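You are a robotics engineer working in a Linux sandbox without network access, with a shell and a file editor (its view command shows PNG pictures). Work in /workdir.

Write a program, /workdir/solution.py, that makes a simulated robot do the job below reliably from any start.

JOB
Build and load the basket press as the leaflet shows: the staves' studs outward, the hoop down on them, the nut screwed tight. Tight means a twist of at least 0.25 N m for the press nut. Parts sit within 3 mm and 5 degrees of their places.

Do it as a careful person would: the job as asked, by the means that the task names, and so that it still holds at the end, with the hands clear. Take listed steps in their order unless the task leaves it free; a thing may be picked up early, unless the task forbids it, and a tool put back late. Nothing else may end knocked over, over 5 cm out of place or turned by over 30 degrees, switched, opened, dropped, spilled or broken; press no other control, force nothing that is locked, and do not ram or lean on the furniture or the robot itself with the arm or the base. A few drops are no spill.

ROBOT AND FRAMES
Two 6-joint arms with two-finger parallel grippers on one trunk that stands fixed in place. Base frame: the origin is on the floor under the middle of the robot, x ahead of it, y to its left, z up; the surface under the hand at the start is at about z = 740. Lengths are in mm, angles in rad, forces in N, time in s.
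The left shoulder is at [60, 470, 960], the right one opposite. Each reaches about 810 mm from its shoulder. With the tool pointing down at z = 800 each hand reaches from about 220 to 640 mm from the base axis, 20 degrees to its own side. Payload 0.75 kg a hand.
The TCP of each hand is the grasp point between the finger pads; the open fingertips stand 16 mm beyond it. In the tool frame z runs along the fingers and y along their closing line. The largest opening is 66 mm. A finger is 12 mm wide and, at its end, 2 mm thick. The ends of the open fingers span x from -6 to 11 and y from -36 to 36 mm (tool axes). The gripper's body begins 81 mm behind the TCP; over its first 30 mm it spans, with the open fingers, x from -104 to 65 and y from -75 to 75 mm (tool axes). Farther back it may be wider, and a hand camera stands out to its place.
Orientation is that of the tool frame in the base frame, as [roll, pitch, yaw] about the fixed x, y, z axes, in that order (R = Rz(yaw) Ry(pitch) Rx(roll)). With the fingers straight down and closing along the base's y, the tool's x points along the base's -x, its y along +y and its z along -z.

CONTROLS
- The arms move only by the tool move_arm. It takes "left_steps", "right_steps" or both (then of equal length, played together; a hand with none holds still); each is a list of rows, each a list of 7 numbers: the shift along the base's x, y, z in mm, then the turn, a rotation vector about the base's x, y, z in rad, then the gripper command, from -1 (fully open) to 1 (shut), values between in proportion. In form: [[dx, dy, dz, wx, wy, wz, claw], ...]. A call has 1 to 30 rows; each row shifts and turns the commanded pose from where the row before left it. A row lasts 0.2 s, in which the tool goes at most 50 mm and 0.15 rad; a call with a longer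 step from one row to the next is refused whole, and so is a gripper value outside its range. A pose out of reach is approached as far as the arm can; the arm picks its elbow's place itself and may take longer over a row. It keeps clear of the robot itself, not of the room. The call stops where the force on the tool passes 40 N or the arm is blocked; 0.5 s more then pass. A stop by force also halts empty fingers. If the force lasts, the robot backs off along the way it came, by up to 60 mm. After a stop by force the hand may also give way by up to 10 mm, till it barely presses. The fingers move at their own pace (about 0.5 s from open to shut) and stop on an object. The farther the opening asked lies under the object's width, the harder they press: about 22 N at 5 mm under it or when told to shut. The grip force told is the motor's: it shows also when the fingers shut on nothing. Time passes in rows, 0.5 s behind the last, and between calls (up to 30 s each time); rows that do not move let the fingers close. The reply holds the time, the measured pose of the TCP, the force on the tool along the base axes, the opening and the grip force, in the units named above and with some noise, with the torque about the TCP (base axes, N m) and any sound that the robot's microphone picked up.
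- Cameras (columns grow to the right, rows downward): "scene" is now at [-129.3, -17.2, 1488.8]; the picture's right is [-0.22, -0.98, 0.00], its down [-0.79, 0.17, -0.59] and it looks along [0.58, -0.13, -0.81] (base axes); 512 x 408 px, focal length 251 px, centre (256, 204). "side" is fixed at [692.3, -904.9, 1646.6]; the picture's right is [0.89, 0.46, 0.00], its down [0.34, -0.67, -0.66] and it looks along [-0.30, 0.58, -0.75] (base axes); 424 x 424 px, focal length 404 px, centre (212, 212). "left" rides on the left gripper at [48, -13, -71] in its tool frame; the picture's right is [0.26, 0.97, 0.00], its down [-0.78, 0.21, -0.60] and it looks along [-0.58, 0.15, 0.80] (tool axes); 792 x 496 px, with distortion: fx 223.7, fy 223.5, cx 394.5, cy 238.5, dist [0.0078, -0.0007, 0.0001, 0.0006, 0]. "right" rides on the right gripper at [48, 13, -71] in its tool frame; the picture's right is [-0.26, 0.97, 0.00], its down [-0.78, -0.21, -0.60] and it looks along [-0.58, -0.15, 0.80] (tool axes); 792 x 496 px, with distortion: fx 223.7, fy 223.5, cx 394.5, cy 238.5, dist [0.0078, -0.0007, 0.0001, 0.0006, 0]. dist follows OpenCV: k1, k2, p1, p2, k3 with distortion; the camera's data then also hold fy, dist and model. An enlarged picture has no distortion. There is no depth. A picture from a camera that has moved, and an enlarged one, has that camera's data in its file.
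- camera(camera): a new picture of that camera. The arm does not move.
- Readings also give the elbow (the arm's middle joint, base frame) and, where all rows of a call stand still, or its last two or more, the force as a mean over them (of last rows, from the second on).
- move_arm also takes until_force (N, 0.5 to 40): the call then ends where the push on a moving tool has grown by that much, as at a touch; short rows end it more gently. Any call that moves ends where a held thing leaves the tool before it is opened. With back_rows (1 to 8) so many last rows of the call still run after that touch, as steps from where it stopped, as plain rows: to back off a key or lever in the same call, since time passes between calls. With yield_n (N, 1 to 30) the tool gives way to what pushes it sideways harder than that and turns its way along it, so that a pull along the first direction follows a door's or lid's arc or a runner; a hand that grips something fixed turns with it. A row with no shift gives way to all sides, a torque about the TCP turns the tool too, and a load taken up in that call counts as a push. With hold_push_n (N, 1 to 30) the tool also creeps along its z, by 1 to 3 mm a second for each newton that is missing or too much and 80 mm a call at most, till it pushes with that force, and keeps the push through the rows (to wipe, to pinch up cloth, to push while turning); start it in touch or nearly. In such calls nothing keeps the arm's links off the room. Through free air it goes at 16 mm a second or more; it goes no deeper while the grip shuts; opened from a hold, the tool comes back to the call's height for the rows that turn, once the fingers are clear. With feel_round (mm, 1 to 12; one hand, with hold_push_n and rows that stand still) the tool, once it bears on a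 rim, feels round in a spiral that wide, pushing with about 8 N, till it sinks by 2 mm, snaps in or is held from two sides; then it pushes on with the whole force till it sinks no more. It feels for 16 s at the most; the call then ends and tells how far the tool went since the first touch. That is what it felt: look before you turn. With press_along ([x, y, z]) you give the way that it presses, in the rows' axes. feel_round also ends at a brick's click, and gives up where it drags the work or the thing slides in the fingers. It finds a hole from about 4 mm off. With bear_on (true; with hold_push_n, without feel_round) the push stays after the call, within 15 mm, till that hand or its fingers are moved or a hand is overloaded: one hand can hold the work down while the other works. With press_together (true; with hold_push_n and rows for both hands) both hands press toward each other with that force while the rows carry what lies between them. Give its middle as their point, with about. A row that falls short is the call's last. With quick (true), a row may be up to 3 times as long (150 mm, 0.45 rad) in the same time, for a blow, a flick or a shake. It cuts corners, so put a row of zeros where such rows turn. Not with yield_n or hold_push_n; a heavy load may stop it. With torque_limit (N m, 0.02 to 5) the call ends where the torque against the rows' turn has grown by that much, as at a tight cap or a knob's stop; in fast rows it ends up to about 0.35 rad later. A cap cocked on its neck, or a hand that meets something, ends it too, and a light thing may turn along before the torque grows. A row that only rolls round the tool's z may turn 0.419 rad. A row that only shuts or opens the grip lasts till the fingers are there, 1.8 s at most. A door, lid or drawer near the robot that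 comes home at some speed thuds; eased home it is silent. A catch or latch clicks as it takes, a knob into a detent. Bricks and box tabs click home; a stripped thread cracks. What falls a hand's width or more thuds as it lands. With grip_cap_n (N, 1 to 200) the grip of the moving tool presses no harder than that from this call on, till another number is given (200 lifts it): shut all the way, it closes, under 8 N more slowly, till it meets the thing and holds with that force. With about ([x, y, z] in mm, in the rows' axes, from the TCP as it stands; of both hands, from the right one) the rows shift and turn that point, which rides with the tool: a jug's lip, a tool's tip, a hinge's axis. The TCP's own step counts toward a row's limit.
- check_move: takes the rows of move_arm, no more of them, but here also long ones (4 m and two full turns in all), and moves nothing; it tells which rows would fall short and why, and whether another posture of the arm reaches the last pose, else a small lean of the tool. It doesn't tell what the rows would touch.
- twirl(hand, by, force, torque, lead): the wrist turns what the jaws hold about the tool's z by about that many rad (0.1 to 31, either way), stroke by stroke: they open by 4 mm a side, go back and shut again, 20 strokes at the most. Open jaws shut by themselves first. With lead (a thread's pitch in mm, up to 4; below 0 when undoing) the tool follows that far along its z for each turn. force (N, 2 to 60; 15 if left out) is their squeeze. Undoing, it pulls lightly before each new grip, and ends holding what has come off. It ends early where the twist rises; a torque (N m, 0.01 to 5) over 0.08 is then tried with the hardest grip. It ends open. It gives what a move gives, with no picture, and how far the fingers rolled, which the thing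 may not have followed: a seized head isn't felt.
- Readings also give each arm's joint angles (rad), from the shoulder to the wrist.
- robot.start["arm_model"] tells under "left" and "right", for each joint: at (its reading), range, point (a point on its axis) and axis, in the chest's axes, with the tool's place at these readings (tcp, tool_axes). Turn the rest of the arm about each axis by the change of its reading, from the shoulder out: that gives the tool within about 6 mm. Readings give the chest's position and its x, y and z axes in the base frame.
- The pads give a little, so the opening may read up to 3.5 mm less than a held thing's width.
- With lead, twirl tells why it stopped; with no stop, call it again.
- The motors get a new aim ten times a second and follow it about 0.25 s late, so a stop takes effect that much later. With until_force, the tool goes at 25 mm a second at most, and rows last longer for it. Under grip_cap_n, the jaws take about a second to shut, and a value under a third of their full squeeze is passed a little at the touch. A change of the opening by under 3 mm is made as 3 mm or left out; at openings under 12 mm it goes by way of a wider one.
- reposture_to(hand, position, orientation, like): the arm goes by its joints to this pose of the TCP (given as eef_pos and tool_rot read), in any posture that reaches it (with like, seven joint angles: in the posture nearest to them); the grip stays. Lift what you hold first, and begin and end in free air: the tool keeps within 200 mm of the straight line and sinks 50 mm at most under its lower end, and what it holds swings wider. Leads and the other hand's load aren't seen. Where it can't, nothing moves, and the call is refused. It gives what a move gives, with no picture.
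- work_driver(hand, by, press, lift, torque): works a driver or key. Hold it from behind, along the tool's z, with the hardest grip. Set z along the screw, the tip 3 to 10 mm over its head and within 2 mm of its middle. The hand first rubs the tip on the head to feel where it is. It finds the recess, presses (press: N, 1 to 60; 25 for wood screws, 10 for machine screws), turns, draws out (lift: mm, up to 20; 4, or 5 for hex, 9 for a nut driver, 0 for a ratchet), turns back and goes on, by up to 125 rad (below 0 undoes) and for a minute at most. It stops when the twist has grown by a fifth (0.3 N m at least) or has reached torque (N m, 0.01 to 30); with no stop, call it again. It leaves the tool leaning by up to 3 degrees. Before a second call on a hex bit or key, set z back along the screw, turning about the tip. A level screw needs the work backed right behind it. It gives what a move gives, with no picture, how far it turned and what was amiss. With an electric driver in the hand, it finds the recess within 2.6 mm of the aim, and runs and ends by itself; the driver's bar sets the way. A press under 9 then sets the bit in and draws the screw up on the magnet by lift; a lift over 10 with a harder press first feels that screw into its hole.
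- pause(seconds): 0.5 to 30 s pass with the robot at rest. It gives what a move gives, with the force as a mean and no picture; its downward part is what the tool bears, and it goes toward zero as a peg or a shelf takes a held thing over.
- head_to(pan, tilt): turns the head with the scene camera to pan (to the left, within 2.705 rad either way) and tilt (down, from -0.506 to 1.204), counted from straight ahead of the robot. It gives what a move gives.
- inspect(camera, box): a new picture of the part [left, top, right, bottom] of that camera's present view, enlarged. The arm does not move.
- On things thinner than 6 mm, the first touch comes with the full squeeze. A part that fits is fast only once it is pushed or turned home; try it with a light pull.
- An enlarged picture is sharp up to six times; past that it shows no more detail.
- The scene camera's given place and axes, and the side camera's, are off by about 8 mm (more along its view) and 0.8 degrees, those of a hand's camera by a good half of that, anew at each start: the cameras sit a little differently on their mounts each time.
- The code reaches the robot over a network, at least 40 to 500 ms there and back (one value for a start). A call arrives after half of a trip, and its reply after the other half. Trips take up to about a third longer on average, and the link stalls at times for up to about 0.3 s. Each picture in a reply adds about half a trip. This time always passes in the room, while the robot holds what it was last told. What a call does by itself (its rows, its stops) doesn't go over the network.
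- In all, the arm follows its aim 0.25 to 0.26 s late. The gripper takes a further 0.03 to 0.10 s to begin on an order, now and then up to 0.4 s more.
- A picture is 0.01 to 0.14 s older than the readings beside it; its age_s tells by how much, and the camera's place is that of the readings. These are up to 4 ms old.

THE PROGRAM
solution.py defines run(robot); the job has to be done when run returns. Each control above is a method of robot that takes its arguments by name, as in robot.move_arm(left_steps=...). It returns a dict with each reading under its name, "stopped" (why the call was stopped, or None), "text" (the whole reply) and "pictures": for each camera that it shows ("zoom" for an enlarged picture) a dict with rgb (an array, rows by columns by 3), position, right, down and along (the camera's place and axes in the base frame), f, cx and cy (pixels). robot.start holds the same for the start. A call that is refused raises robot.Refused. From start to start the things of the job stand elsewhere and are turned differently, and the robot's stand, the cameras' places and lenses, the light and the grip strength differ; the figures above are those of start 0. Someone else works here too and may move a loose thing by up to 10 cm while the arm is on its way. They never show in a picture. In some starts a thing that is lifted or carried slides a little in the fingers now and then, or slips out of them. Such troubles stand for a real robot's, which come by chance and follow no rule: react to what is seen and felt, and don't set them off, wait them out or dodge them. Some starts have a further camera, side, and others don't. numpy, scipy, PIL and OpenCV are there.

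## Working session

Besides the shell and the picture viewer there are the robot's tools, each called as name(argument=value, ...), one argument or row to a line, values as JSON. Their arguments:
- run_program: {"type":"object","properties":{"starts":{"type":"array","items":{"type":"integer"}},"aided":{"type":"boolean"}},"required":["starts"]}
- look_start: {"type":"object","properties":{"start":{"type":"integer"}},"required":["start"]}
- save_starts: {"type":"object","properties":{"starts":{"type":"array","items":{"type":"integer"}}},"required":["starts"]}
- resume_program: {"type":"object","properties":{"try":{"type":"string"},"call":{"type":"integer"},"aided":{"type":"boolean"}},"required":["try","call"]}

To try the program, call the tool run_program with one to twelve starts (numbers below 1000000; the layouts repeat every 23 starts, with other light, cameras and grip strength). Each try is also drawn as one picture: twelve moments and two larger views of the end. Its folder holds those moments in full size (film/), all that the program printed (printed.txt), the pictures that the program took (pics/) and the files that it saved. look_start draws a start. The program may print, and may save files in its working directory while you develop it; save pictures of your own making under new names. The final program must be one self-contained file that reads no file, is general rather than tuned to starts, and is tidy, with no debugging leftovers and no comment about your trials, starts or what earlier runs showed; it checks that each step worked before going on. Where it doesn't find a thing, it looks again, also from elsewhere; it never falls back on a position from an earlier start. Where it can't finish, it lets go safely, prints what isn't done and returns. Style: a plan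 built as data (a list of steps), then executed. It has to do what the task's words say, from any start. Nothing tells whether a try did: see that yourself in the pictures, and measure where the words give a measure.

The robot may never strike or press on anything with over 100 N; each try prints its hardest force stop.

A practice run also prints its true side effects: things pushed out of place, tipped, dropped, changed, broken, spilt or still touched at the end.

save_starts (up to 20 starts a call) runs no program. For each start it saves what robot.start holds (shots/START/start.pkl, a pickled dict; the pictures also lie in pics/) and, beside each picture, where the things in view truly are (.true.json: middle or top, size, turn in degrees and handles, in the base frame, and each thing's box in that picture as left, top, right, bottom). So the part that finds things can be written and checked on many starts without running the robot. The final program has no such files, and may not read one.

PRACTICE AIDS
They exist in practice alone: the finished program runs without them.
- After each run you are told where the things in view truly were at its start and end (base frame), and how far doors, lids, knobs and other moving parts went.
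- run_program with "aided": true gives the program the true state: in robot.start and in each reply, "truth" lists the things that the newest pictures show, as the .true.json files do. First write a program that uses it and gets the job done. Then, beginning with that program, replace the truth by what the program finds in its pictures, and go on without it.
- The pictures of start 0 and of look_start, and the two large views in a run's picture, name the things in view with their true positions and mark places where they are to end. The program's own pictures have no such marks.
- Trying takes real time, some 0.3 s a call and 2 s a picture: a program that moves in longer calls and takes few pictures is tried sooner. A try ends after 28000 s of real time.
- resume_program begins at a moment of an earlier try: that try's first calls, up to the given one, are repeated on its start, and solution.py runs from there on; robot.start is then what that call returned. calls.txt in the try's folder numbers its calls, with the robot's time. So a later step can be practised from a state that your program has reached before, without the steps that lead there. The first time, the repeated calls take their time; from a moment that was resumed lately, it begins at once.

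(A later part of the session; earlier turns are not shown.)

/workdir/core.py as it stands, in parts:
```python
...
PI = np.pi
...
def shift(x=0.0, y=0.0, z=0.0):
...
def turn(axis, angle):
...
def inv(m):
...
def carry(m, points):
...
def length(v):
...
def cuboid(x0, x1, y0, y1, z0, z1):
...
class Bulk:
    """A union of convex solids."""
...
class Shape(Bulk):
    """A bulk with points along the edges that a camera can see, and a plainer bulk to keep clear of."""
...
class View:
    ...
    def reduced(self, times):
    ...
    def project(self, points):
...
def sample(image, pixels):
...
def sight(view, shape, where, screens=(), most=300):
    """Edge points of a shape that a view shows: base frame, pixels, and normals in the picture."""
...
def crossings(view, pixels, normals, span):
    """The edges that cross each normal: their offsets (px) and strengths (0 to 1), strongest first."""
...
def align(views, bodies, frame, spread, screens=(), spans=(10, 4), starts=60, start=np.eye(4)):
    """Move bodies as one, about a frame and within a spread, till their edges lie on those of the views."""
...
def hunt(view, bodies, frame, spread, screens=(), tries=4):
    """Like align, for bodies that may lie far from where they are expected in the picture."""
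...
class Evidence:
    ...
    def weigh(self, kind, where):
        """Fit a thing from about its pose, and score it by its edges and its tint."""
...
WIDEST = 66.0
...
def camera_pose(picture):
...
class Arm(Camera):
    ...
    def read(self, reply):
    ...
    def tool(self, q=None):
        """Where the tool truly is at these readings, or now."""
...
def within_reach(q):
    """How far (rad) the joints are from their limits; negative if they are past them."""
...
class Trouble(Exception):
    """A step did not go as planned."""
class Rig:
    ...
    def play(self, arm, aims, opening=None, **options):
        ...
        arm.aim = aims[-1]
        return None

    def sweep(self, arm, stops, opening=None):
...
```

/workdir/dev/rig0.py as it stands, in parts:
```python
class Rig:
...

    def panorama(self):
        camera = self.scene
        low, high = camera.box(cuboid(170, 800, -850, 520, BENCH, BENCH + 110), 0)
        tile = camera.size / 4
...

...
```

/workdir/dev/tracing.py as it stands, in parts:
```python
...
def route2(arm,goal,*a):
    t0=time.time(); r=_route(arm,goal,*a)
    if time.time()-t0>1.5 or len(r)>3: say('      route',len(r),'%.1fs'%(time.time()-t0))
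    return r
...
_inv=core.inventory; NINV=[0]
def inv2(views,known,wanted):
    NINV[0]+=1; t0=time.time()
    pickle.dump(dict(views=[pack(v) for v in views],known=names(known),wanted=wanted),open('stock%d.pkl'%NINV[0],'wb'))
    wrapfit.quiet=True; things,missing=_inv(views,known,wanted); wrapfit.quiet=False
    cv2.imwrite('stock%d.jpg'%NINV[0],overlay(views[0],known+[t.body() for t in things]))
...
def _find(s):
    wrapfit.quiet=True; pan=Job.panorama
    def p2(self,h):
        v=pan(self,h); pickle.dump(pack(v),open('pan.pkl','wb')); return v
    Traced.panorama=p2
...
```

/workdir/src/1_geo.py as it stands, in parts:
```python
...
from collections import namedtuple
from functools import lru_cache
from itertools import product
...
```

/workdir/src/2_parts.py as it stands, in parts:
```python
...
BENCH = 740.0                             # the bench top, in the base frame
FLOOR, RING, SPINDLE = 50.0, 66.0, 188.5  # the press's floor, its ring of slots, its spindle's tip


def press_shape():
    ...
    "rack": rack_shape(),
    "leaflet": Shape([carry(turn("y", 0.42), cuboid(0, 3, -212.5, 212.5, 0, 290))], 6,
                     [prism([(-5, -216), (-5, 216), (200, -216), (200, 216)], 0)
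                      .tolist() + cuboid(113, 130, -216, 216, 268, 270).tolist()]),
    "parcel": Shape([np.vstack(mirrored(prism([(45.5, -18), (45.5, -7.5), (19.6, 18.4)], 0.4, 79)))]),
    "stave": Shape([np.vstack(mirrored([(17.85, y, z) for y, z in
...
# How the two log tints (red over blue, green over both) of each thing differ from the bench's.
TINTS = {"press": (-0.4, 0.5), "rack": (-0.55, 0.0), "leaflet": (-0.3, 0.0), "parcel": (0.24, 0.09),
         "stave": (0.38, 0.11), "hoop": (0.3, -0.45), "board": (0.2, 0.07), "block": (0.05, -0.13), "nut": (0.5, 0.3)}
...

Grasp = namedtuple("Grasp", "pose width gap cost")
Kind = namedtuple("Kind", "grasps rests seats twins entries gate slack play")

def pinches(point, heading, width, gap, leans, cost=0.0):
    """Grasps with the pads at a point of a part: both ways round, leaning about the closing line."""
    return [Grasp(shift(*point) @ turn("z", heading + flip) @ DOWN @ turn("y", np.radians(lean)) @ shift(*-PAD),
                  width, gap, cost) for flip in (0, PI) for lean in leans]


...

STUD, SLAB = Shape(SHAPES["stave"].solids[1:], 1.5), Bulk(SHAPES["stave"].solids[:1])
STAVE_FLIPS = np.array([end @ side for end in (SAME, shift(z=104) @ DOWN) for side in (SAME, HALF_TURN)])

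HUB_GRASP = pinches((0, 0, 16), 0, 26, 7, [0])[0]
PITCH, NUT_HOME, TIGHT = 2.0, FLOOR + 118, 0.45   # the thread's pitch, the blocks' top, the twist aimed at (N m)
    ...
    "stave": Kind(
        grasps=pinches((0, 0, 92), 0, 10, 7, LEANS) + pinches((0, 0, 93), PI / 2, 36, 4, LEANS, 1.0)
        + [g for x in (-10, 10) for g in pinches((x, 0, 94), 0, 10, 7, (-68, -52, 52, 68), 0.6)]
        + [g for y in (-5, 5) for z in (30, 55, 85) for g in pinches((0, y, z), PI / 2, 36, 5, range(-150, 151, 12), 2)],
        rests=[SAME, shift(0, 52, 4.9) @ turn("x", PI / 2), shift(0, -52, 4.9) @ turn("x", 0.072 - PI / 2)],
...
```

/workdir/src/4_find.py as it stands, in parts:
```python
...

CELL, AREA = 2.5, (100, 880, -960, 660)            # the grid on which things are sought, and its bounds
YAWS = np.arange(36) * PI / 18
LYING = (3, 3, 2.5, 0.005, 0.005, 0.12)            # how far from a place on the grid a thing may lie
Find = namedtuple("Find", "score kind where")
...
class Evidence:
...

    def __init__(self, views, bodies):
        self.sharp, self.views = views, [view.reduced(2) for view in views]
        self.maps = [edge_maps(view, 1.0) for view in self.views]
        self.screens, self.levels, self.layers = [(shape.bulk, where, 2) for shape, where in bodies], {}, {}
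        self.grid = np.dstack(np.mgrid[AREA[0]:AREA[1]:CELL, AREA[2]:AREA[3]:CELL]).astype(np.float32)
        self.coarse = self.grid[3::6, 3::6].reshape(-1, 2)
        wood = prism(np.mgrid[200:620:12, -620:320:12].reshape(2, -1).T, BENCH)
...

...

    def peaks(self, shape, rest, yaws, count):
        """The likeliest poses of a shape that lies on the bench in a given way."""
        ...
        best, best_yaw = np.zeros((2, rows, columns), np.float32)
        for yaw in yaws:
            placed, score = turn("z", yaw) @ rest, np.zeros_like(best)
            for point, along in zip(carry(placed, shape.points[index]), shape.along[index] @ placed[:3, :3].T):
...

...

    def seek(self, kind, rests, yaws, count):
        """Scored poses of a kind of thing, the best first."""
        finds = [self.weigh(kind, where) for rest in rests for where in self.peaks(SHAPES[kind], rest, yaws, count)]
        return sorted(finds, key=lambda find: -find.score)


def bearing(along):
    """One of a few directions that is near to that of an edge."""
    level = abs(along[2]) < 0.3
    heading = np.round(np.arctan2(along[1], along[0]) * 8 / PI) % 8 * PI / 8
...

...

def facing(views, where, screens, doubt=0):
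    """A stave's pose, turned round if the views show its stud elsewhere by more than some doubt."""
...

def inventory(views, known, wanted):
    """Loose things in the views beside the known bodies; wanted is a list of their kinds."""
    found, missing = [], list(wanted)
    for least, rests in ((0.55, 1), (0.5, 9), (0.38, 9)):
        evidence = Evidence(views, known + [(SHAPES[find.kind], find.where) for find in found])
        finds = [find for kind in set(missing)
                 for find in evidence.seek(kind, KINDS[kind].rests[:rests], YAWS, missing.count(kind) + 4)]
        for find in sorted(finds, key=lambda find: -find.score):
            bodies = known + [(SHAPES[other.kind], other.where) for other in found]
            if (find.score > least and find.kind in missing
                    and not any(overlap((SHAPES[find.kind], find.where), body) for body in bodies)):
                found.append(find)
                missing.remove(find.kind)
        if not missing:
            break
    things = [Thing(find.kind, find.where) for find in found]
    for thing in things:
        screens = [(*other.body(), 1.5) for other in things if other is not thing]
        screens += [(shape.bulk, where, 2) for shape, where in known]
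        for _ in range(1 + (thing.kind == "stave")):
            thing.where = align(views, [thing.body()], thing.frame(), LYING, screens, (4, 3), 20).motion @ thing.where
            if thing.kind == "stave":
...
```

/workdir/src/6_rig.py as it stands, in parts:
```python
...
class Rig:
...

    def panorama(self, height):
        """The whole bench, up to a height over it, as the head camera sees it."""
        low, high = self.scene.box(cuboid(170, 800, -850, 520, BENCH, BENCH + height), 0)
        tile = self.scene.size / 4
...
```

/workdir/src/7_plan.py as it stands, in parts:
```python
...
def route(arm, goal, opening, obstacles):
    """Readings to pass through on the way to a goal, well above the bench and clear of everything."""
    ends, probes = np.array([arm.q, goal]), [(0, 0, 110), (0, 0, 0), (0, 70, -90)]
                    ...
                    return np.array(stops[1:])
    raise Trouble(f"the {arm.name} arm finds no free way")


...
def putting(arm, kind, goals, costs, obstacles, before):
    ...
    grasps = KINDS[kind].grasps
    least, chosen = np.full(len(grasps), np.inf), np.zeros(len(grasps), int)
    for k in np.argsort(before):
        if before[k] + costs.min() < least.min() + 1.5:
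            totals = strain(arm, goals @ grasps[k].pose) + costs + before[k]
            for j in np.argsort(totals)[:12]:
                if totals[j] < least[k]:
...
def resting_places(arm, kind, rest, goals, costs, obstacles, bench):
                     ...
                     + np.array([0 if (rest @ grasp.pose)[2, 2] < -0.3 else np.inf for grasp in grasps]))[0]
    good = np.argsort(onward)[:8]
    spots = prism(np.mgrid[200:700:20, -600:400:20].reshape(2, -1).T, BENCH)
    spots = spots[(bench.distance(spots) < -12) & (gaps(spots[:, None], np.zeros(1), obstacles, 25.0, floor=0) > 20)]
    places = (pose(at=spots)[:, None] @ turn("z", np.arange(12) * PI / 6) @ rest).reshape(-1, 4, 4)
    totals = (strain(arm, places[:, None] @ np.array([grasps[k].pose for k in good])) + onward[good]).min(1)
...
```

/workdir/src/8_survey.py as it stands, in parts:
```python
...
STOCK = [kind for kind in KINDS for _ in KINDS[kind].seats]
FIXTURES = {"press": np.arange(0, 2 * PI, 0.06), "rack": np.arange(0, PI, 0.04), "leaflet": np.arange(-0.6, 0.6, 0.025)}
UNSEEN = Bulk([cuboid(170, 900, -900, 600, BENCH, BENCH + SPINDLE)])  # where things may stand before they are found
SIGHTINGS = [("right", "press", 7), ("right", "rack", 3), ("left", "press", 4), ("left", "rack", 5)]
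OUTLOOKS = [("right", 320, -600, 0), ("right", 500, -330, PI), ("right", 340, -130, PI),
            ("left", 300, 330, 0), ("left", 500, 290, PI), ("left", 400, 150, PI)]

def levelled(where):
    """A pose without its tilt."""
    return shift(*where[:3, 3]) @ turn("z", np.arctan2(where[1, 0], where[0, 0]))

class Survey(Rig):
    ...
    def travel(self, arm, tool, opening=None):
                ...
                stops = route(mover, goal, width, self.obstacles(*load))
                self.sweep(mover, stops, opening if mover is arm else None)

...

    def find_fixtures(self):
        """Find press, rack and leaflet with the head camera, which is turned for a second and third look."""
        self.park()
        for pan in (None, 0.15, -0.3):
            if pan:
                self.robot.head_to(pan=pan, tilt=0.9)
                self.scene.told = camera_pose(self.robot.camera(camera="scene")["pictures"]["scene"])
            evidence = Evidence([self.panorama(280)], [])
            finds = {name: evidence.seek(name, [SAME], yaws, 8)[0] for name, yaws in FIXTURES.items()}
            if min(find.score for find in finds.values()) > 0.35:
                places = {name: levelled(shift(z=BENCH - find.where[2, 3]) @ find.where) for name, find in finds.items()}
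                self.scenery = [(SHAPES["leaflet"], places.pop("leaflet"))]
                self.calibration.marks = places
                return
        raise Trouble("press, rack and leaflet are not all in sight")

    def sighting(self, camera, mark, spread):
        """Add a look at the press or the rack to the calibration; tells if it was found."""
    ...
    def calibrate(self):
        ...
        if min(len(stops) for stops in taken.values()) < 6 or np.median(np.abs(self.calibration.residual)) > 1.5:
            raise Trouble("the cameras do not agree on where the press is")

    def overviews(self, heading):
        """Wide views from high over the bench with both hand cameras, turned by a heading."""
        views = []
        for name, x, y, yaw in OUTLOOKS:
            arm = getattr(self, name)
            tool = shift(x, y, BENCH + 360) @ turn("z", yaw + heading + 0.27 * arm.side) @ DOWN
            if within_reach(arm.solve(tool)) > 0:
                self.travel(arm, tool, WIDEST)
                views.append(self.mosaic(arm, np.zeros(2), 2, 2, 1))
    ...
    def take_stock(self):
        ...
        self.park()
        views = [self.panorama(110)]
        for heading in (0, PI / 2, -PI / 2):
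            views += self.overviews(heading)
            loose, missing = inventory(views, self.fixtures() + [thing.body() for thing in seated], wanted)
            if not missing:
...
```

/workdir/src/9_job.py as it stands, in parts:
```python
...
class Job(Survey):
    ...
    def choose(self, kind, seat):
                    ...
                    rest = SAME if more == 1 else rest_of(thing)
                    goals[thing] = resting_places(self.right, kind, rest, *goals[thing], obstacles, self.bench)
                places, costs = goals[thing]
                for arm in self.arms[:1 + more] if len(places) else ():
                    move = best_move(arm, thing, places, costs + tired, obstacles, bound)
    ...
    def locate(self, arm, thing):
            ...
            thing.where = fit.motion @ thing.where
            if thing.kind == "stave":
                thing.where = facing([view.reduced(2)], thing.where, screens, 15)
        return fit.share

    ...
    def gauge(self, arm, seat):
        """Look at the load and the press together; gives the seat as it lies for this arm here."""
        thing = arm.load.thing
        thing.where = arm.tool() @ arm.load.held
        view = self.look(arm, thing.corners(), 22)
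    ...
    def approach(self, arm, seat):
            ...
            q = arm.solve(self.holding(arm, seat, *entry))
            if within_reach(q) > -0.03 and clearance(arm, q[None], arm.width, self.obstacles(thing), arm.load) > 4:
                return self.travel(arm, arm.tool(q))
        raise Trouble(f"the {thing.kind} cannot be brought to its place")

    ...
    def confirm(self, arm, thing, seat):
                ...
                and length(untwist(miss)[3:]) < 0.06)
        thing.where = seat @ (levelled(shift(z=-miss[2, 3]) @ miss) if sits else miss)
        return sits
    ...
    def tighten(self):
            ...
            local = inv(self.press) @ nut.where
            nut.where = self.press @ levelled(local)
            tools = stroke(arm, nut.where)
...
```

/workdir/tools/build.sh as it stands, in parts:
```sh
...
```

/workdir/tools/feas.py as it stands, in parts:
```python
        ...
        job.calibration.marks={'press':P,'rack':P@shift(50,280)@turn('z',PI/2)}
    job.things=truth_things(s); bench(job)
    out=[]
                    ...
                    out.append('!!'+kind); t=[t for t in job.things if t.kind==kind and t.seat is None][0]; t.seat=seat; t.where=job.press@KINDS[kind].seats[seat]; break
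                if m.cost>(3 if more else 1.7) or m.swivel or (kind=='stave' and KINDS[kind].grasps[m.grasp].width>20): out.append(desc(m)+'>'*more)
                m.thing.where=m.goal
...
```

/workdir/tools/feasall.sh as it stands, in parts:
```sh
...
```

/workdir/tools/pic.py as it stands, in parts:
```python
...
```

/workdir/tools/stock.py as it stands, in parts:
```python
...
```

```bash
cd /workdir; export OMP_NUM_THREADS=1; cat > tools/ed.py <<'E'
def sub(path,*pairs):
    s=open('/workdir/src/'+path).read()
    for a,b in zip(pairs[::2],pairs[1::2]):
        assert s.count(a)==1,(path,s.count(a),a)
        s=s.replace(a,b)
    open('/workdir/src/'+path,'w').write(s)
def between(path,a,b,new):
    s=open('/workdir/src/'+path).read(); i=s.index(a); j=s.index(b,i+1) if b else len(s)
    open('/workdir/src/'+path,'w').write(s[:i]+new+s[j:])
E
python3 - <<'E'
import sys; sys.path.insert(0,'tools')
from ed import *
sub('2_parts.py','''Grasp = namedtuple("Grasp", "pose width gap cost")''','''Grasp = namedtuple("Grasp", "pose width gap cost seating")  # seating: a further cost for work in the press''',
'''def pinches(point, heading, width, gap, leans, cost=0.0):''','''def pinches(point, heading, width, gap, leans, cost=0.0, seating=0.0):''',
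'''width, gap, cost) for flip''','''width, gap, cost, seating) for flip''',
'''pinches((0, 0, 93), PI / 2, 36, 4, LEANS, 1.0)''','''pinches((0, 0, 91), PI / 2, 36, 5, LEANS, 2.5, 4)''',
'''        + [g for y in (-5, 5) for z in (30, 55, 85) for g in pinches((0, y, z), PI / 2, 36, 5, range(-150, 151, 12), 2)],''',
'''        + [g for y, z in product((-5, 5), (30, 55, 85))
           for g in pinches((0, y, z), PI / 2, 36, 5, range(-150, 151, 12), 3, 5)],''')
between('2_parts.py','STUD, SLAB =','HUB_GRASP =','''
def telltale(kind, count, turns):
    """The last solids of a shape, the rest of it, and turns of the part that only those solids tell apart."""
    solids = SHAPES[kind].solids
    return Shape(solids[-count:], 1.5), Bulk(solids[:-count]), np.array(turns)


TELLTALES = {"stave": telltale("stave", 1, [end @ side for end in (SAME, shift(z=104) @ DOWN) for side in (SAME, HALF_TURN)]),
             "hoop": telltale("hoop", 2, turn("z", np.arange(4) * PI / 4)),
             "nut": telltale("nut", 2, turn("z", np.arange(18) * PI / 18))}

''')
between('4_find.py','def facing(','def inventory(','''def facing(views, thing, screens, doubt=0):
    """A thing's pose, turned if the views show its stud, lugs or wings elsewhere by more than some doubt."""
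    if thing.kind not in TELLTALES:
        return thing.where
    feature, remainder, turns = TELLTALES[thing.kind]
    poses = [where for where in thing.where @ turns if where[2, 2] * thing.where[2, 2] > -0.5]
    evidence = doubt * np.eye(len(poses))[0]
    for (k, where), view in product(enumerate(poses), views):
        _, pixels, normals = sight(view, feature, where, [(remainder, where, -0.15), *screens])
        if len(pixels):
            offset, strength = crossings(view, pixels, normals, 3)
            evidence[k] += ((strength * np.exp(-0.5 * (offset / 1.3) ** 2)).max(1) - 0.3).sum()
    return poses[np.argmax(evidence)]


''')
sub('4_find.py','''        for _ in range(1 + (thing.kind == "stave")):
''','''        for _ in range(2):
''','''            if thing.kind == "stave":
                thing.where = facing(views, thing.where, screens)
''','''            thing.where = facing(views, thing, screens)
''','''def inventory(views, known, wanted):
    """Loose things in the views beside the known bodies; wanted is a list of their kinds."""''','''def inventory(views, known, wanted, middle):
    """Loose things in the views, round a middle and beside the known bodies; wanted is a list of their kinds."""''',
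'''for find in found])
''','''for find in found], middle)
''','''    def __init__(self, views, bodies):
''','''    def __init__(self, views, bodies, middle):
''','''        self.grid = np.dstack(np.mgrid[AREA[0]:AREA[1]:CELL, AREA[2]:AREA[3]:CELL]).astype(np.float32)
''','''        self.grid = np.dstack(np.mgrid[150:825:CELL, -615:615:CELL]).astype(np.float32) + np.float32((0, middle))
''','''CELL, AREA = 2.5, (100, 880, -960, 660)            # the grid on which things are sought, and its bounds
YAWS = np.arange(36) * PI / 18
''','''CELL = 2.5                                         # the grid on which things are sought
''','''KINDS[kind].rests[:rests], YAWS, missing''','''KINDS[kind].rests[:rests], missing''',
'''    def peaks(self, shape, rest, yaws, count):''','''    def peaks(self, shape, rest, count):''',
'''        for yaw in yaws:
''','''        reach = length(carry(rest, shape.corners)[:, :2]).max()
        for yaw in np.linspace(0, 2 * PI, 4 * round(max(9, reach / 5)), endpoint=False):
''','''    def seek(self, kind, rests, yaws, count):''','''    def seek(self, kind, rests, count):''','''rest, yaws, count)]''','''rest, count)]''',
'''round a middle and beside''','''on either side of a y and beside''')
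sub('8_survey.py','''FIXTURES = {"press": np.arange(0, 2 * PI, 0.06), "rack": np.arange(0, PI, 0.04), "leaflet": np.arange(-0.6, 0.6, 0.025)}
''','','''Evidence([self.panorama(280)], [])''','''Evidence([self.panorama(280)], [], -120)''',
'''evidence.seek(name, [SAME], yaws, 8)[0] for name, yaws in FIXTURES.items()}''','''evidence.seek(name, [SAME], 8)[0] for name in ("press", "rack", "leaflet")}''',
'''for thing in seated], wanted)''','''for thing in seated], wanted, self.press[1, 3])''',
'''        for name, x, y, yaw in OUTLOOKS:''','''        for name, x, y, lean, yaw in OUTLOOKS:''',
'''shift(x, y, BENCH + 360) @ turn("z", yaw + heading + 0.27 * arm.side) @ DOWN''','''shift(x, y, BENCH + 350) @ turn("y", -lean) @ turn("z", yaw + heading - 0.27 * arm.side) @ DOWN''',
'''self.travel(arm, tool, WIDEST)''','''self.travel(arm, tool, 14)''',
'''            raise Trouble("the cameras do not agree on where the press is")
''','''            raise Trouble("the cameras do not agree on where the press is")
        self.park()
        leaflet = self.scenery[0]
        fit = hunt(self.look(self.scene, carry(leaflet[1], leaflet[0].corners)), [leaflet], leaflet[1],
                   (20, 20, 1, 0.002, 0.002, 0.04))
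        self.scenery = [(leaflet[0], fit.motion @ leaflet[1])]
''')
between('8_survey.py','OUTLOOKS =','\n\ndef levelled','''OUTLOOKS = [("right", 280, -480, 0, 0), ("right", 480, -360, 0.25, 0), ("right", 280, -160, 0, 0),
            ("right", 380, -140, 0, PI), ("right", 520, -200, 0.25, PI),
            ("left", 280, 250, 0, 0), ("left", 480, 160, 0.25, 0), ("left", 420, 180, 0, PI)]
''')
sub('7_plan.py','''+ costs + before[k]
''','''+ costs + before[k] + grasps[k].seating * in_press
''','''    least, chosen = np.full(len(grasps), np.inf), np.zeros(len(grasps), int)
''','''    least, chosen = np.full(len(grasps), np.inf), np.zeros(len(grasps), int)
    in_press = carry(goals, [SHAPES[kind].middle])[:, 0, 2] > BENCH + RING
''','''    raise Trouble(f"the {arm.name} arm finds no free way")
''','''    return None
''','''well above the bench and clear of everything."""''','''well above the bench and clear of everything; or None."""''',
'''    good = np.argsort(onward)[:8]
''','''    good = np.argsort(onward)[:8]
    if np.isinf(onward.min()):
        return np.zeros((0, 4, 4)), np.zeros(0)
''')
sub('8_survey.py','''                self.sweep(mover, stops''','''                if stops is None:
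                    raise Trouble(f"the {mover.name} arm finds no free way")
                self.sweep(mover, stops''')
sub('9_job.py','''                    goals[thing] = resting_places(self.right, kind, rest, *goals[thing], obstacles, self.bench)
''','''                    found = [resting_places(arm, kind, rest, *goals[thing], obstacles, self.bench) for arm in self.arms]
                    goals[thing] = [np.concatenate(column) for column in zip(*found)]
''','''self.arms[:1 + more] if''','''self.arms if''',
'''            if thing.kind == "stave":
                thing.where = facing([view.reduced(2)], thing.where, screens, 15)
''','''            thing.where = facing([view.reduced(2)], thing, screens, 15)
''','''        thing = arm.load.thing
        for entry in''','''        thing, obstacles = arm.load.thing, self.obstacles(arm.load.thing)
        for entry in''','''            if within_reach(q) > -0.03 and clearance(arm, q[None], arm.width, self.obstacles(thing), arm.load) > 4:
                return self.travel(arm, arm.tool(q))
''','''            if within_reach(q) > -0.03 and clearance(arm, q[None], arm.width, obstacles, arm.load) > 4:
                stops = route(arm, q, arm.width, obstacles)
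                if stops is not None:
                    return self.sweep(arm, stops)
''')
s=open('dev/tracing.py').read()
s=s.replace("def inv2(views,known,wanted):","def inv2(views,known,wanted,middle):").replace("_inv(views,known,wanted)","_inv(views,known,wanted,middle)").replace("or len(r)>3: say('      route',len(r)","or r is None or len(r)>3: say('      route',None if r is None else len(r)")
open('dev/tracing.py','w').write(s)
s=open('tools/stock.py').read()
s+='''
def odd(things,lay):
    T=truth_things(lay); o=[]
    for t in things:
        u=min(T,key=lambda u:length(u.frame()[:3,3]-t.frame()[:3,3])); e=six(inv(u.where)@t.where); sym=t.kind in('hoop','block','nut')
        if u.kind!=t.kind or length(e[:3])>12 or min(abs(e[5]),abs(abs(e[5])-180) if sym else 999)>4: o.append('%s%s~%s%s'%(t.kind,t.where[:3,3].round(),u.kind,e.round()))
    return o
if __name__=='__main__':
    for path in sys.argv[1:]:
        V,K,W=load(path); t0=time.time(); things,missing=inventory(V,K,W,K[0][1][1,3])
        print(path,len(V),missing,*odd(things,int(path.split('start')[1].split('/')[0])%23),'%.0fs'%(time.time()-t0),flush=True)
        cv2.imwrite('/tmp/stock.jpg',overlay(V[0],K+[t.body() for t in things]))
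'''
open('tools/stock.py','w').write(s)
E
tools/build.sh; python3 tools/stock.py runs/017_start2[34]/stock1.pkl > /tmp/a & python3 - <<'E'
import sys; sys.path.insert(0,'/workdir/tools')
from stock import *
for s in(23,24,28):
    t0=time.time(); v=unpack(pickle.load(open(f'runs/017_start{s}/pan.pkl','rb'))); ev=Evidence([v],[],-120)
    print([[(round(float(f.score),2),*six(f.where)[[0,1,5]].round().astype(int).tolist()) for f in ev.seek(n,[SAME],8)[:2]] for n in('press','rack','leaflet')],round(time.time()-t0))
E
python3 tools/stock.py runs/017_start28/stock1.pkl; wait; cat /tmp/a
```

```text
[[(0.78, 384, -206, 0), (0.21, 422, -185, 22)], [(0.81, 435, 74, 90), (0.58, 434, 19, 90)], [(0.37, 652, -128, -7), (0.15, 424, -351, 0)]] 4
[[(0.49, 407, -199, 3), (0.19, 436, -164, 165)], [(0.58, 451, 88, 90), (0.42, 454, 35, 90)], [(0.48, 650, -244, -15), (0.25, 612, -298, -116)]] 4
[[(0.75, 433, -57, 0), (0.19, 426, -99, 166)], [(0.77, 486, 223, 90), (0.52, 486, 169, 89)], [(0.22, 687, -261, 178), (0.21, 688, -192, 178)]] 4
runs/017_start28/stock1.pkl 7 [] 20s
runs/017_start23/stock1.pkl 7 ['stave'] 21s
runs/017_start24/stock1.pkl 7 ['stave', 'stave'] stave[ 381. -316.  740.]~stave[ -5.  -5.  -0.   0.  -0. -17.] 18s
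```

```bash
cd /workdir
sed -i "s/job.things=truth_things(s); bench(job)/job.things=truth_things(s); bench(job); job.scenery=[(SHAPES['leaflet'],shift(job.press[0,3]+275,job.press[1,3]-20,BENCH))]/; s/if m.cost>(3 if more else 1.7)/if m.cost>(4 if more else 2.2)/" tools/feas.py; bash tools/feasall.sh
```

```text
0 [ 384. -198.] 423 22s paR36/30/30:3.0
1 [ 368. -200.] 410 16s paR36/15/15:2.8 stR10/45/45:2.5 stR10/45/45:2.6
2 [ 413. -262.] 410 11s stL10/60/60:5.0>
3 [ 462. -240.] 463 14s stL10/60/60:5.0> stL10/60/60:5.1>
4 [ 381. -129.] 468 22s paL36/45/45:2.4 paR36/15/15:3.8 stR10/15/15:4.2~0.44
5 [432. -51.] 560 17s paL36/15/15:2.9 stL10/45/45:4.3>
6 [ 436. -154.] 491 22s paR36/15/15:2.3 stR10/30/30:4.4~-0.44 stL36/30/30:5.2> stR36/12/12:11.3>> stL36/48/42:7.5>
7 [ 439. -103.] 527 25s stR10/45/45:2.7
8 [427. -50.] 558 22s stR36/36/36:14.9~0.67>> stR36/48/42:7.6>
9 [ 456. -144.] 512 20s paL36/45/45:3.1 stR10/15/15:2.4 stR10/30/30:4.7~0.67
10 [ 437. -153.] 492 19s stR10/52/52:3.5
11 [ 434. -155.] 489 20s stR10/15/15:2.3 stR10/30/30:4.6~-0.44 stL36/45/45:5.8>
12 [484. -42.] 602 16s stL36/60/60:10.5~0.67> hoR6/30/30:3.7~0.22
13 [ 421. -210.] 445 13s 
14 [ 438. -150.] 495 17s paL36/45/45:8.0~0.67>
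15 [ 463. -208.] 481 16s stR10/52/52:7.3~0.67
16 [ 479. -150.] 527 24s stL10/52/52:3.6
17 [ 439. -242.] 443 11s stL36/15/15:5.2> nuR26/15/15:2.2
18 [ 442. -176.] 482 16s stR10/15/15:3.8~-0.44 stR10/45/45:2.7 stL36/45/45:5.6>
19 [ 436. -198.] 464 17s paR36/30/30:3.6~0.22
20 [ 427. -242.] 432 8s paR36/15/15:2.8
21 [ 425. -152.] 484 18s stL36/15/15:5.0>
22 [ 426. -162.] 479 21s stL10/45/45:5.1>
```

```bash
cd /workdir; export OMP_NUM_THREADS=1; cat > /tmp/w.py <<'E'
import sys; sys.path.insert(0,'/workdir/tools')
from stock import *
for path in sys.argv[1:]:
    V,K,W=load(path); s=int(path.split('start')[1].split('/')[0]); T=truth_things(s%23); ev=Evidence(V,K,K[0][1][1,3])
    P=ev.peaks(SHAPES['stave'],SAME,40)
    for t in T:
        if t.kind in('stave','parcel'):
            f=ev.weigh(t.kind,t.where); d=[length(p[:3,3]-f.where[:3,3]) for p in P]; k=int(np.argmin(d))
            if f.score<.6 or (t.kind=='stave' and (k>9 or d[k]>5 or abs(np.sin(six(inv(f.where)@P[k])[5]/57.3))>.2)):
                fs=[align([v],[(t.shape,f.where)],t.frame(),np.full(6,1e-4),ev.screens,(3,),2) for v in V]
                print(s,t.kind,t.where[:2,3].round(),'%.2f'%f.score,'peak',k,six(inv(f.where)@P[k])[[0,1,5]].round(),[(round(float(x.share),2),x.count) for x in fs if x.count])
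E
python3 /tmp/w.py runs/017_start{23,24,28}/stock1.pkl
```

```text
23 stave [ 232. -228.] 0.55 peak 6 [-5.  4. 19.] [(0.81, 232), (0.25, 38), (0.4, 222)]
23 stave [ 466. -325.] 0.52 peak 0 [ 1.  1. -3.] [(0.84, 204), (0.68, 244), (0.45, 195), (0.11, 187)]
23 stave [ 518. -187.] 0.47 peak 4 [-1.  0.  1.] [(0.75, 164), (0.62, 243), (0.6, 223), (0.54, 27), (0.11, 185), (0.34, 220)]
23 stave [ 523. -271.] 0.49 peak 2 [1. 0. 2.] [(0.76, 230), (0.6, 220), (0.58, 176), (0.14, 105), (0.26, 238)]
23 stave [534.  58.] 0.57 peak 1 [   1.   -1. -177.] [(0.63, 237), (0.71, 240), (0.52, 238), (0.67, 144), (0.4, 219), (0.53, 217)]
23 parcel [312.  92.] 0.49 peak 10 [-63.   8. 155.] [(0.88, 233), (0.52, 223), (0.48, 166), (0.2, 189), (0.35, 235)]
23 parcel [ 456. -104.] 0.54 peak 33 [17. 37. 33.] [(0.63, 243), (0.3, 35), (0.52, 178), (0.56, 165), (0.54, 235), (0.53, 154), (0.51, 228)]
24 stave [214. 121.] 0.67 peak 13 [4. 2. 1.] [(0.83, 143), (0.7, 49), (0.64, 242)]
24 stave [ 278. -141.] 0.48 peak 11 [ -4.  -3. -21.] [(0.85, 232), (0.16, 183)]
24 stave [334.  57.] 0.59 peak 1 [ 3. -0. -6.] [(0.87, 220), (0.76, 234), (0.74, 180), (0.09, 85), (0.26, 206)]
24 stave [ 387. -311.] 0.38 peak 4 [ -9.  -3. 163.] [(0.47, 230), (0.14, 218), (0.53, 222)]
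24 stave [524. -45.] 0.57 peak 0 [ 0. -0.  7.] [(0.7, 238), (0.64, 238), (0.51, 169), (0.76, 223), (0.4, 221), (0.57, 237)]
24 stave [537.  47.] 0.48 peak 2 [ 1.  1. -2.] [(0.72, 238), (0.59, 249), (0.55, 238), (0.71, 248), (0.27, 243), (0.31, 227)]
24 parcel [290. 269.] 0.54 peak 38 [  50. -129. -146.] [(0.66, 239), (0.49, 116), (0.61, 175), (0.48, 232), (0.52, 236)]
24 parcel [435. -88.] 0.49 peak 17 [ -60.  -30. -156.] [(0.69, 231), (0.57, 172), (0.68, 192), (0.69, 145), (0.23, 107), (0.12, 238)]
28 stave [313.  54.] 0.48 peak 7 [ 2. -1. -2.] [(0.8, 243), (0.58, 229), (0.6, 129), (0.08, 53), (0.11, 220)]
28 stave [431.  79.] 0.48 peak 4 [ 0.  2. -4.] [(0.72, 250), (0.68, 228), (0.71, 221), (0.03, 147), (0.05, 182)]
28 stave [518.  61.] 0.54 peak 3 [-1. -1.  5.] [(0.66, 240), (0.61, 247), (0.72, 245), (0.74, 242), (0.06, 222), (0.43, 208)]
28 stave [635. 256.] 0.55 peak 0 [1. 0. 6.] [(0.75, 240), (0.5, 241), (0.76, 100), (0.33, 214)]
28 parcel [268. -99.] 0.39 peak 39 [ -66. -142. -110.] [(0.58, 235), (0.32, 42), (0.27, 220), (0.36, 110)]
28 parcel [283. 246.] 0.59 peak 20 [45. 28. 81.] [(0.79, 239), (0.51, 210), (0.69, 163), (0.59, 232), (0.46, 235)]
```

```bash
cd /workdir; export OMP_NUM_THREADS=1; cat > /tmp/w.py <<'E'
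import sys; sys.path.insert(0,'/workdir/tools')
from stock import *; from mont import mont
for path in sys.argv[1:]:
    V,K,W=load(path); s=int(path.split('start')[1].split('/')[0]); T=truth_things(s%23)
    B=[t.body() for t in T]; m=align(V[:1],B,K[0][1],(5,5,1,.002,.002,.005)).motion; B=[(s_,m@w) for s_,w in B]+K[:2]
    ims=[]
    for v in V:
        f0=align([v],B,v.camera,np.full(6,1e-5),(),(3,),2); f=align([v],B,v.camera,(3,3,3,.01,.01,.01),(),(14,6,3))
        print(s,'%.2f -> %.2f'%(f0.share,f.share),f.count,six(inv(v.camera)@f.motion@v.camera).round(2)); ims.append(overlay(v,B))
mont(ims[4:6],1,'/tmp/m.png',1.0)
E
python3 /tmp/w.py runs/017_start{23,24,28}/stock1.pkl
```

```text
23 0.79 -> 0.79 4195 [ 0.51  0.12 -0.11  0.01 -0.03  0.  ]
23 0.46 -> 0.68 1904 [ 4.3  -0.5   0.79  0.04 -0.03 -0.03]
23 0.52 -> 0.57 2636 [-1.26 -0.72 -2.06 -0.24  0.22  0.22]
23 0.52 -> 0.56 2236 [-0.95  1.37  0.3   0.12  0.12  0.16]
23 0.58 -> 0.60 1236 [ 0.93  0.02  0.45  0.06 -0.07 -0.13]
23 0.34 -> 0.52 1614 [-0.64  1.01 -3.17  0.17  0.19  0.05]
23 0.32 -> 0.53 2899 [ 2.92 -1.2   0.16 -0.09  0.08  0.07]
24 0.77 -> 0.77 4063 [-0.24 -0.73 -0.18 -0.05  0.02 -0.01]
24 0.40 -> 0.69 1317 [ 2.96 -3.49 -0.02 -0.57  0.04  0.03]
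24 0.52 -> 0.62 2319 [ 4.43 -1.25 -2.45 -0.15 -0.18 -0.03]
24 0.56 -> 0.58 2762 [-1.    0.97 -0.72  0.07  0.16  0.09]
24 0.63 -> 0.72 1264 [ 0.43 -1.33  1.73 -0.05 -0.17 -0.16]
24 0.28 -> 0.60 1423 [ 0.78 -0.99  2.16 -0.06  0.47  0.06]
24 0.34 -> 0.57 2672 [ 2.95 -1.27  2.16 -0.04  0.3   0.03]
28 0.76 -> 0.76 4250 [ 0.63  0.53  0.15  0.03 -0.04  0.01]
28 0.44 -> 0.64 772 [ 2.34 -3.28  0.69 -0.22  0.08  0.02]
28 0.49 -> 0.58 2446 [-1.05  1.27 -1.73  0.01  0.27  0.24]
28 0.58 -> 0.65 2853 [-0.11  0.   -0.46 -0.1   0.07  0.04]
28 0.64 -> 0.68 2162 [ 1.03  1.24  0.36  0.15 -0.03 -0.  ]
28 0.35 -> 0.60 2961 [ 2.34 -1.01  1.22 -0.12  0.28 -0.13]
28 0.37 -> 0.56 2614 [ 3.31 -2.01 -0.53 -0.25  0.02  0.03]
```

View /tmp/m.png

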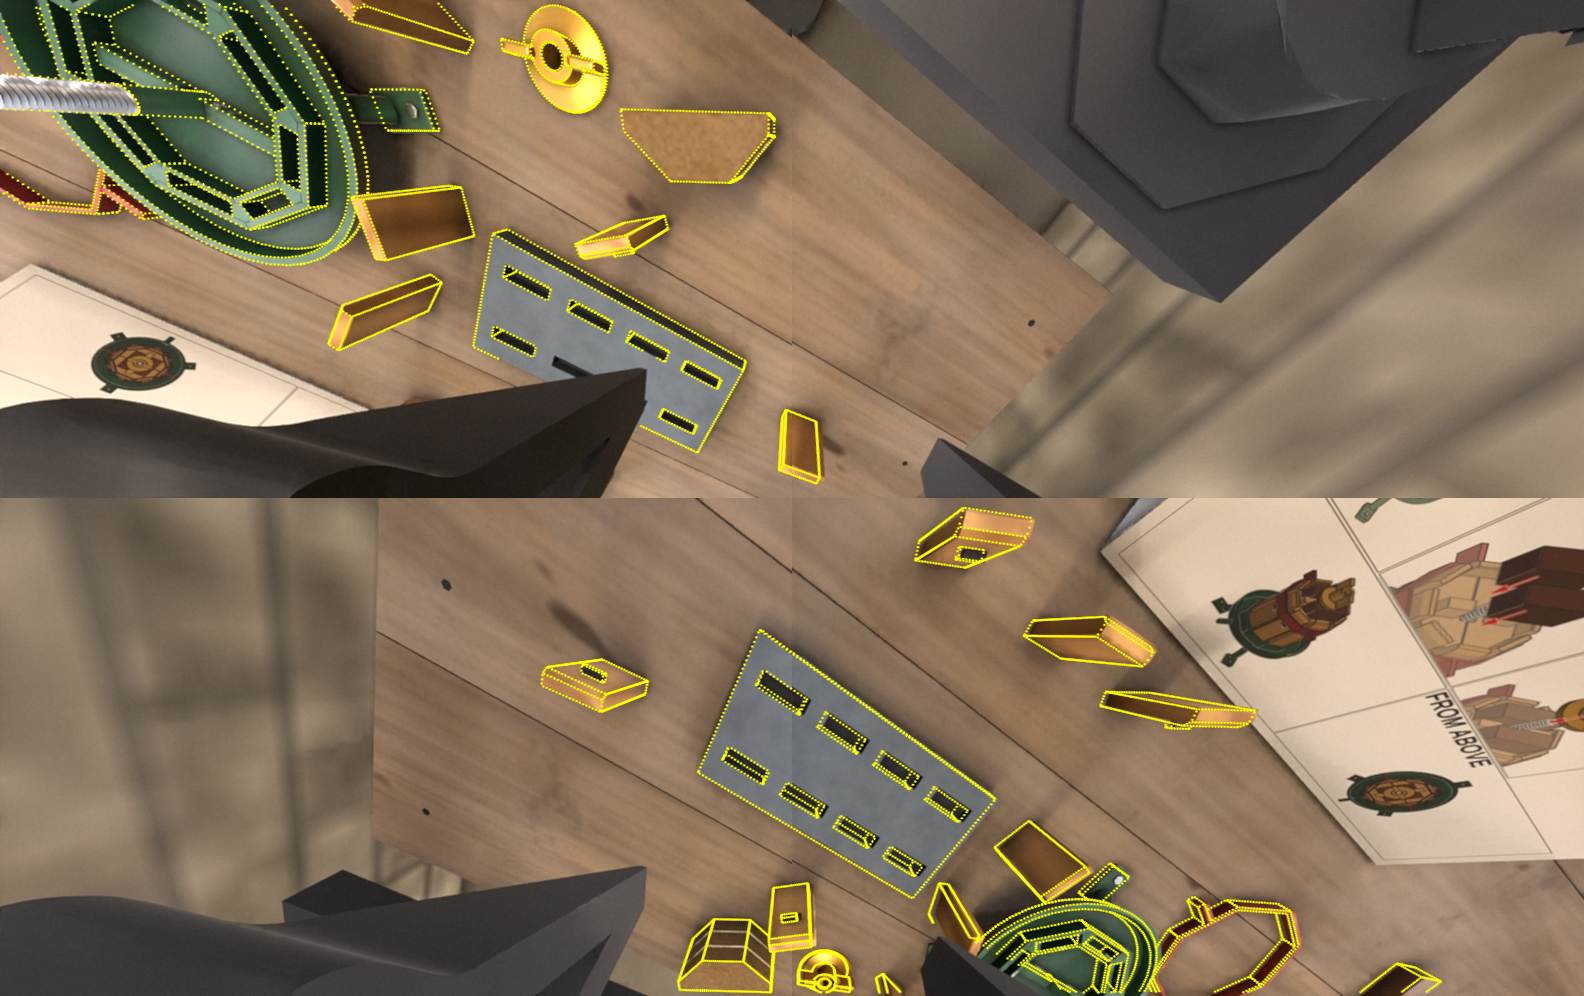

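```bash
cd /workdir; export OMP_NUM_THREADS=1; python3 - <<'E'
import sys; sys.path.insert(0,'tools')
from ed import *
sub('4_find.py','''        evidence = Evidence(views, known + [(SHAPES[find.kind], find.where) for find in found], middle)
''','''        bodies = known + [(SHAPES[find.kind], find.where) for find in found]
        views = [registered(view, bodies) for view in views]
        evidence = Evidence(views, bodies, middle)
''','''            bodies = known + [(SHAPES[other.kind], other.where) for other in found]
            if (find.score > least and find.kind in missing
                    and not any(overlap((SHAPES[find.kind], find.where), body) for body in bodies)):
                found.append(find)
''','''            body = (SHAPES[find.kind], find.where)
            if find.score > least and find.kind in missing and not any(overlap(body, other) for other in bodies):
                found.append(find)
                bodies.append(body)
''','''    things = [Thing(find.kind, find.where) for find in found]
''','''    things = [Thing(find.kind, find.where) for find in found]
    views = [registered(view, bodies) for view in views]
''','''def inventory(''','''def registered(view, bodies):
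    """A view with its camera moved by the little that lays known bodies on their edges."""
    fit = align([view], [body for body in bodies if body[0] is not SHAPES["leaflet"]], view.camera,
                (2, 2, 2, 0.003, 0.003, 0.003), spans=(8, 4), starts=24)
    moved = copy(view)
    moved.camera = inv(fit.motion) @ view.camera if fit.share > 0.4 else view.camera
    return moved


def inventory(''','''

def bearing(along):''','''
    def leaflet(self):
        """The pose at which the leaflet's lower outline has most paper inside it and least outside."""
        view, sheet = self.views[0], turn("y", LEAFLET_LEAN)
        shade = np.median(view.colour[..., 0])
        paper = np.clip((self.wood[0][0] - view.colour[..., 1]) / 0.2, 0, 1) * (view.colour[..., 0] > shade - 0.2)
        paper = cv2.GaussianBlur(paper.astype(np.float32), (0, 0), 2.5)
        inner, outer = (carry(sheet, [(0, y, gap) for y in range(-200, 201, 25)]
                              + [(0, side * (212.5 - gap), z) for side in (-1, 1) for z in range(12, 110, 12)])
                        for gap in (10, -10))
        places, best = pose(at=prism(self.grid[::2, ::2].reshape(-1, 2), BENCH)), Find(0, "leaflet", SAME)
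        for yaw in np.arange(-0.6, 0.6, 0.03):
            poses = places @ turn("z", yaw)
            score = sum(sign * sample(paper, view.project(carry(poses, points)).reshape(len(self.grid) // 2, -1, 2))
                        for sign, points in ((1, inner), (-1, outer))).reshape(len(poses), -1).mean(1)
            if score.max() > best.score:
                best = Find(score.max(), "leaflet", poses[np.argmax(score)])
        return best


def bearing(along):''')
sub('1_geo.py','from functools','from copy import copy\nfrom functools')
sub('2_parts.py','''its spindle's tip
''','''its spindle's tip
LEAFLET_LEAN = 0.42
''','turn("y", 0.42)','turn("y", LEAFLET_LEAN)','''"leaflet": (-0.3, 0.0), ''','')
E
tools/build.sh; python3 tools/stock.py runs/017_start2[34]/stock1.pkl > /tmp/a & python3 - <<'E'
import sys; sys.path.insert(0,'/workdir/tools')
from stock import *; from mont import mont
import det
ims=[]
for s in(23,24,28,0,5,8,21):
    if s>22: V,K,W=load(f'runs/017_start{s}/stock1.pkl')
    else: job,V,_=det.load(f'runs/010_start{s}/survey.pkl'); K=job.fixtures()
    t0=time.time(); f=Evidence(V[:1],K[:2],K[0][1][1,3]).leaflet(); print(s,round(f.score,2),six(f.where)[[0,1,5]].round(),round(time.time()-t0))
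    im=overlay(V[0],[(SHAPES['leaflet'],f.where)],col=(0,0,255)); u=int(V[0].project(f.where[:3,3])[0]); ims.append(im[:400,u-320:u+320])
mont(ims,4,'/tmp/m.png',.7)
E
python3 tools/stock.py runs/017_start28/stock1.pkl; wait; cat /tmp/a
```

```text
23 0.61 [ 635. -113.   -9.] 5
24 0.69 [ 620. -249.  -15.] 5
28 0.48 [690. -47.  -2.] 4
0 0.68 [ 635. -113.   -9.] 4
5 0.54 [690. -41.  -3.] 5
8 0.73 [ 690. -120.   10.] 5
21 0.58 [ 665. -197.    0.] 5
runs/017_start28/stock1.pkl 7 [] 22s
runs/017_start23/stock1.pkl 7 [] 26s
runs/017_start24/stock1.pkl 7 ['stave'] stave[267. 125. 740.]~stave[ 4. -4.  0. -0.  0.  5.] 27s
```

View /tmp/m.png

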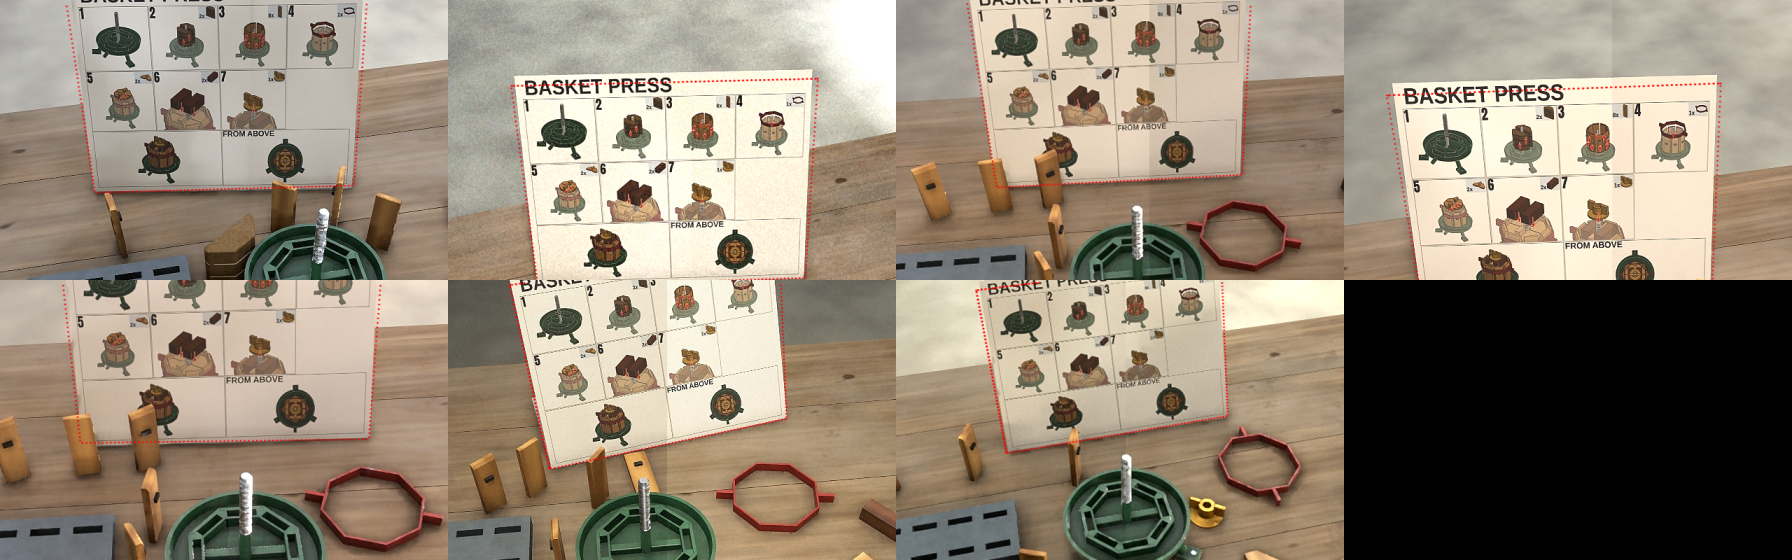

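```bash
cd /workdir; python3 - <<'E'
import sys; sys.path.insert(0,'tools')
from ed import *
sub('2_parts.py','LEAFLET_LEAN = 0.42','LEAFLET_LEAN = 0.4')
between('2_parts.py','    "leaflet": Shape(','    "parcel": Shape(','''    "leaflet": Shape([np.vstack([cuboid(0, 200, -216, 216, 0, 1), cuboid(110, 125, -216, 216, 280, 281)])], 8),
''')
between('8_survey.py','        self.park()\n        leaflet =','\n    def overviews','')
between('8_survey.py','    def find_fixtures','    def sighting','''    def find_fixtures(self):
        """Find the press and the rack with the head camera, which is turned for a second and a third look."""
        self.park()
        for pan in (None, 0.15, -0.3):
            if pan:
                self.robot.head_to(pan=pan, tilt=0.9)
                self.scene.told = camera_pose(self.robot.camera(camera="scene")["pictures"]["scene"])
            evidence = Evidence([self.panorama()], [], -120)
            finds = [evidence.seek(name, [SAME], 6)[0] for name in ("press", "rack")]
            if min(find.score for find in finds) > 0.3:
                self.calibration.marks = {find.kind: levelled(find.where, BENCH) for find in finds}
                return
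        raise Trouble("the press and the rack are not both in sight")

''')
sub('8_survey.py','''        views = [self.panorama(110)]
''','''        views = [self.panorama()]
        if not self.scenery:
            leaflet = Evidence(views, self.fixtures(), self.press[1, 3]).leaflet()
            self.scenery = [(SHAPES["leaflet"], leaflet.where)] * int(leaflet.score > 0.3)
''','''def levelled(where):
    """A pose without its tilt."""
    return shift(*where[:3, 3]) @''','''def levelled(where, height):
    """A pose without its tilt, at a given height."""
    return shift(*where[:2, 3], height) @''')
sub('9_job.py','levelled(shift(z=-miss[2, 3]) @ miss)','levelled(miss, 0)','levelled(local)','levelled(local, local[2, 3])')
sub('6_rig.py','def panorama(self, height):','def panorama(self):','bench, up to a height over it, as','bench as','BENCH + height','BENCH + 110')
s=open('dev/tracing.py').read()
s=s.replace("def p2(self,h):\n        v=pan(self,h)","def p2(self):\n        v=pan(self)")
s+='''
def _grip(s,arm,opening,*a):
    Job.grip(s,arm,opening,*a)
    if opening==0: say('      grip',s.robot.n,'w',arm.width,'F',arm.force)
Traced.grip=_grip
'''
open('dev/tracing.py','w').write(s)
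E
cat > tools/brief.sh <<'E'
#!/bin/bash
# brief.sh RUNDIR... : the notable lines of logs
for d in "$@"; do echo "--- $d"; grep -E "^STOCK|^PRINT|^    at|^END|STOPPED|SOUND|sits False|Error|route None" $d/log.txt | grep -vE "missing \[\] odd [0-9]+s" | cut -c1-${W:-190}; done
E
chmod +x tools/brief.sh; tools/build.sh; cd /tmp && python3 -c "
import sys; sys.path.insert(0,'/workdir/dev'); import tracing"
```

```text
(no output)
```

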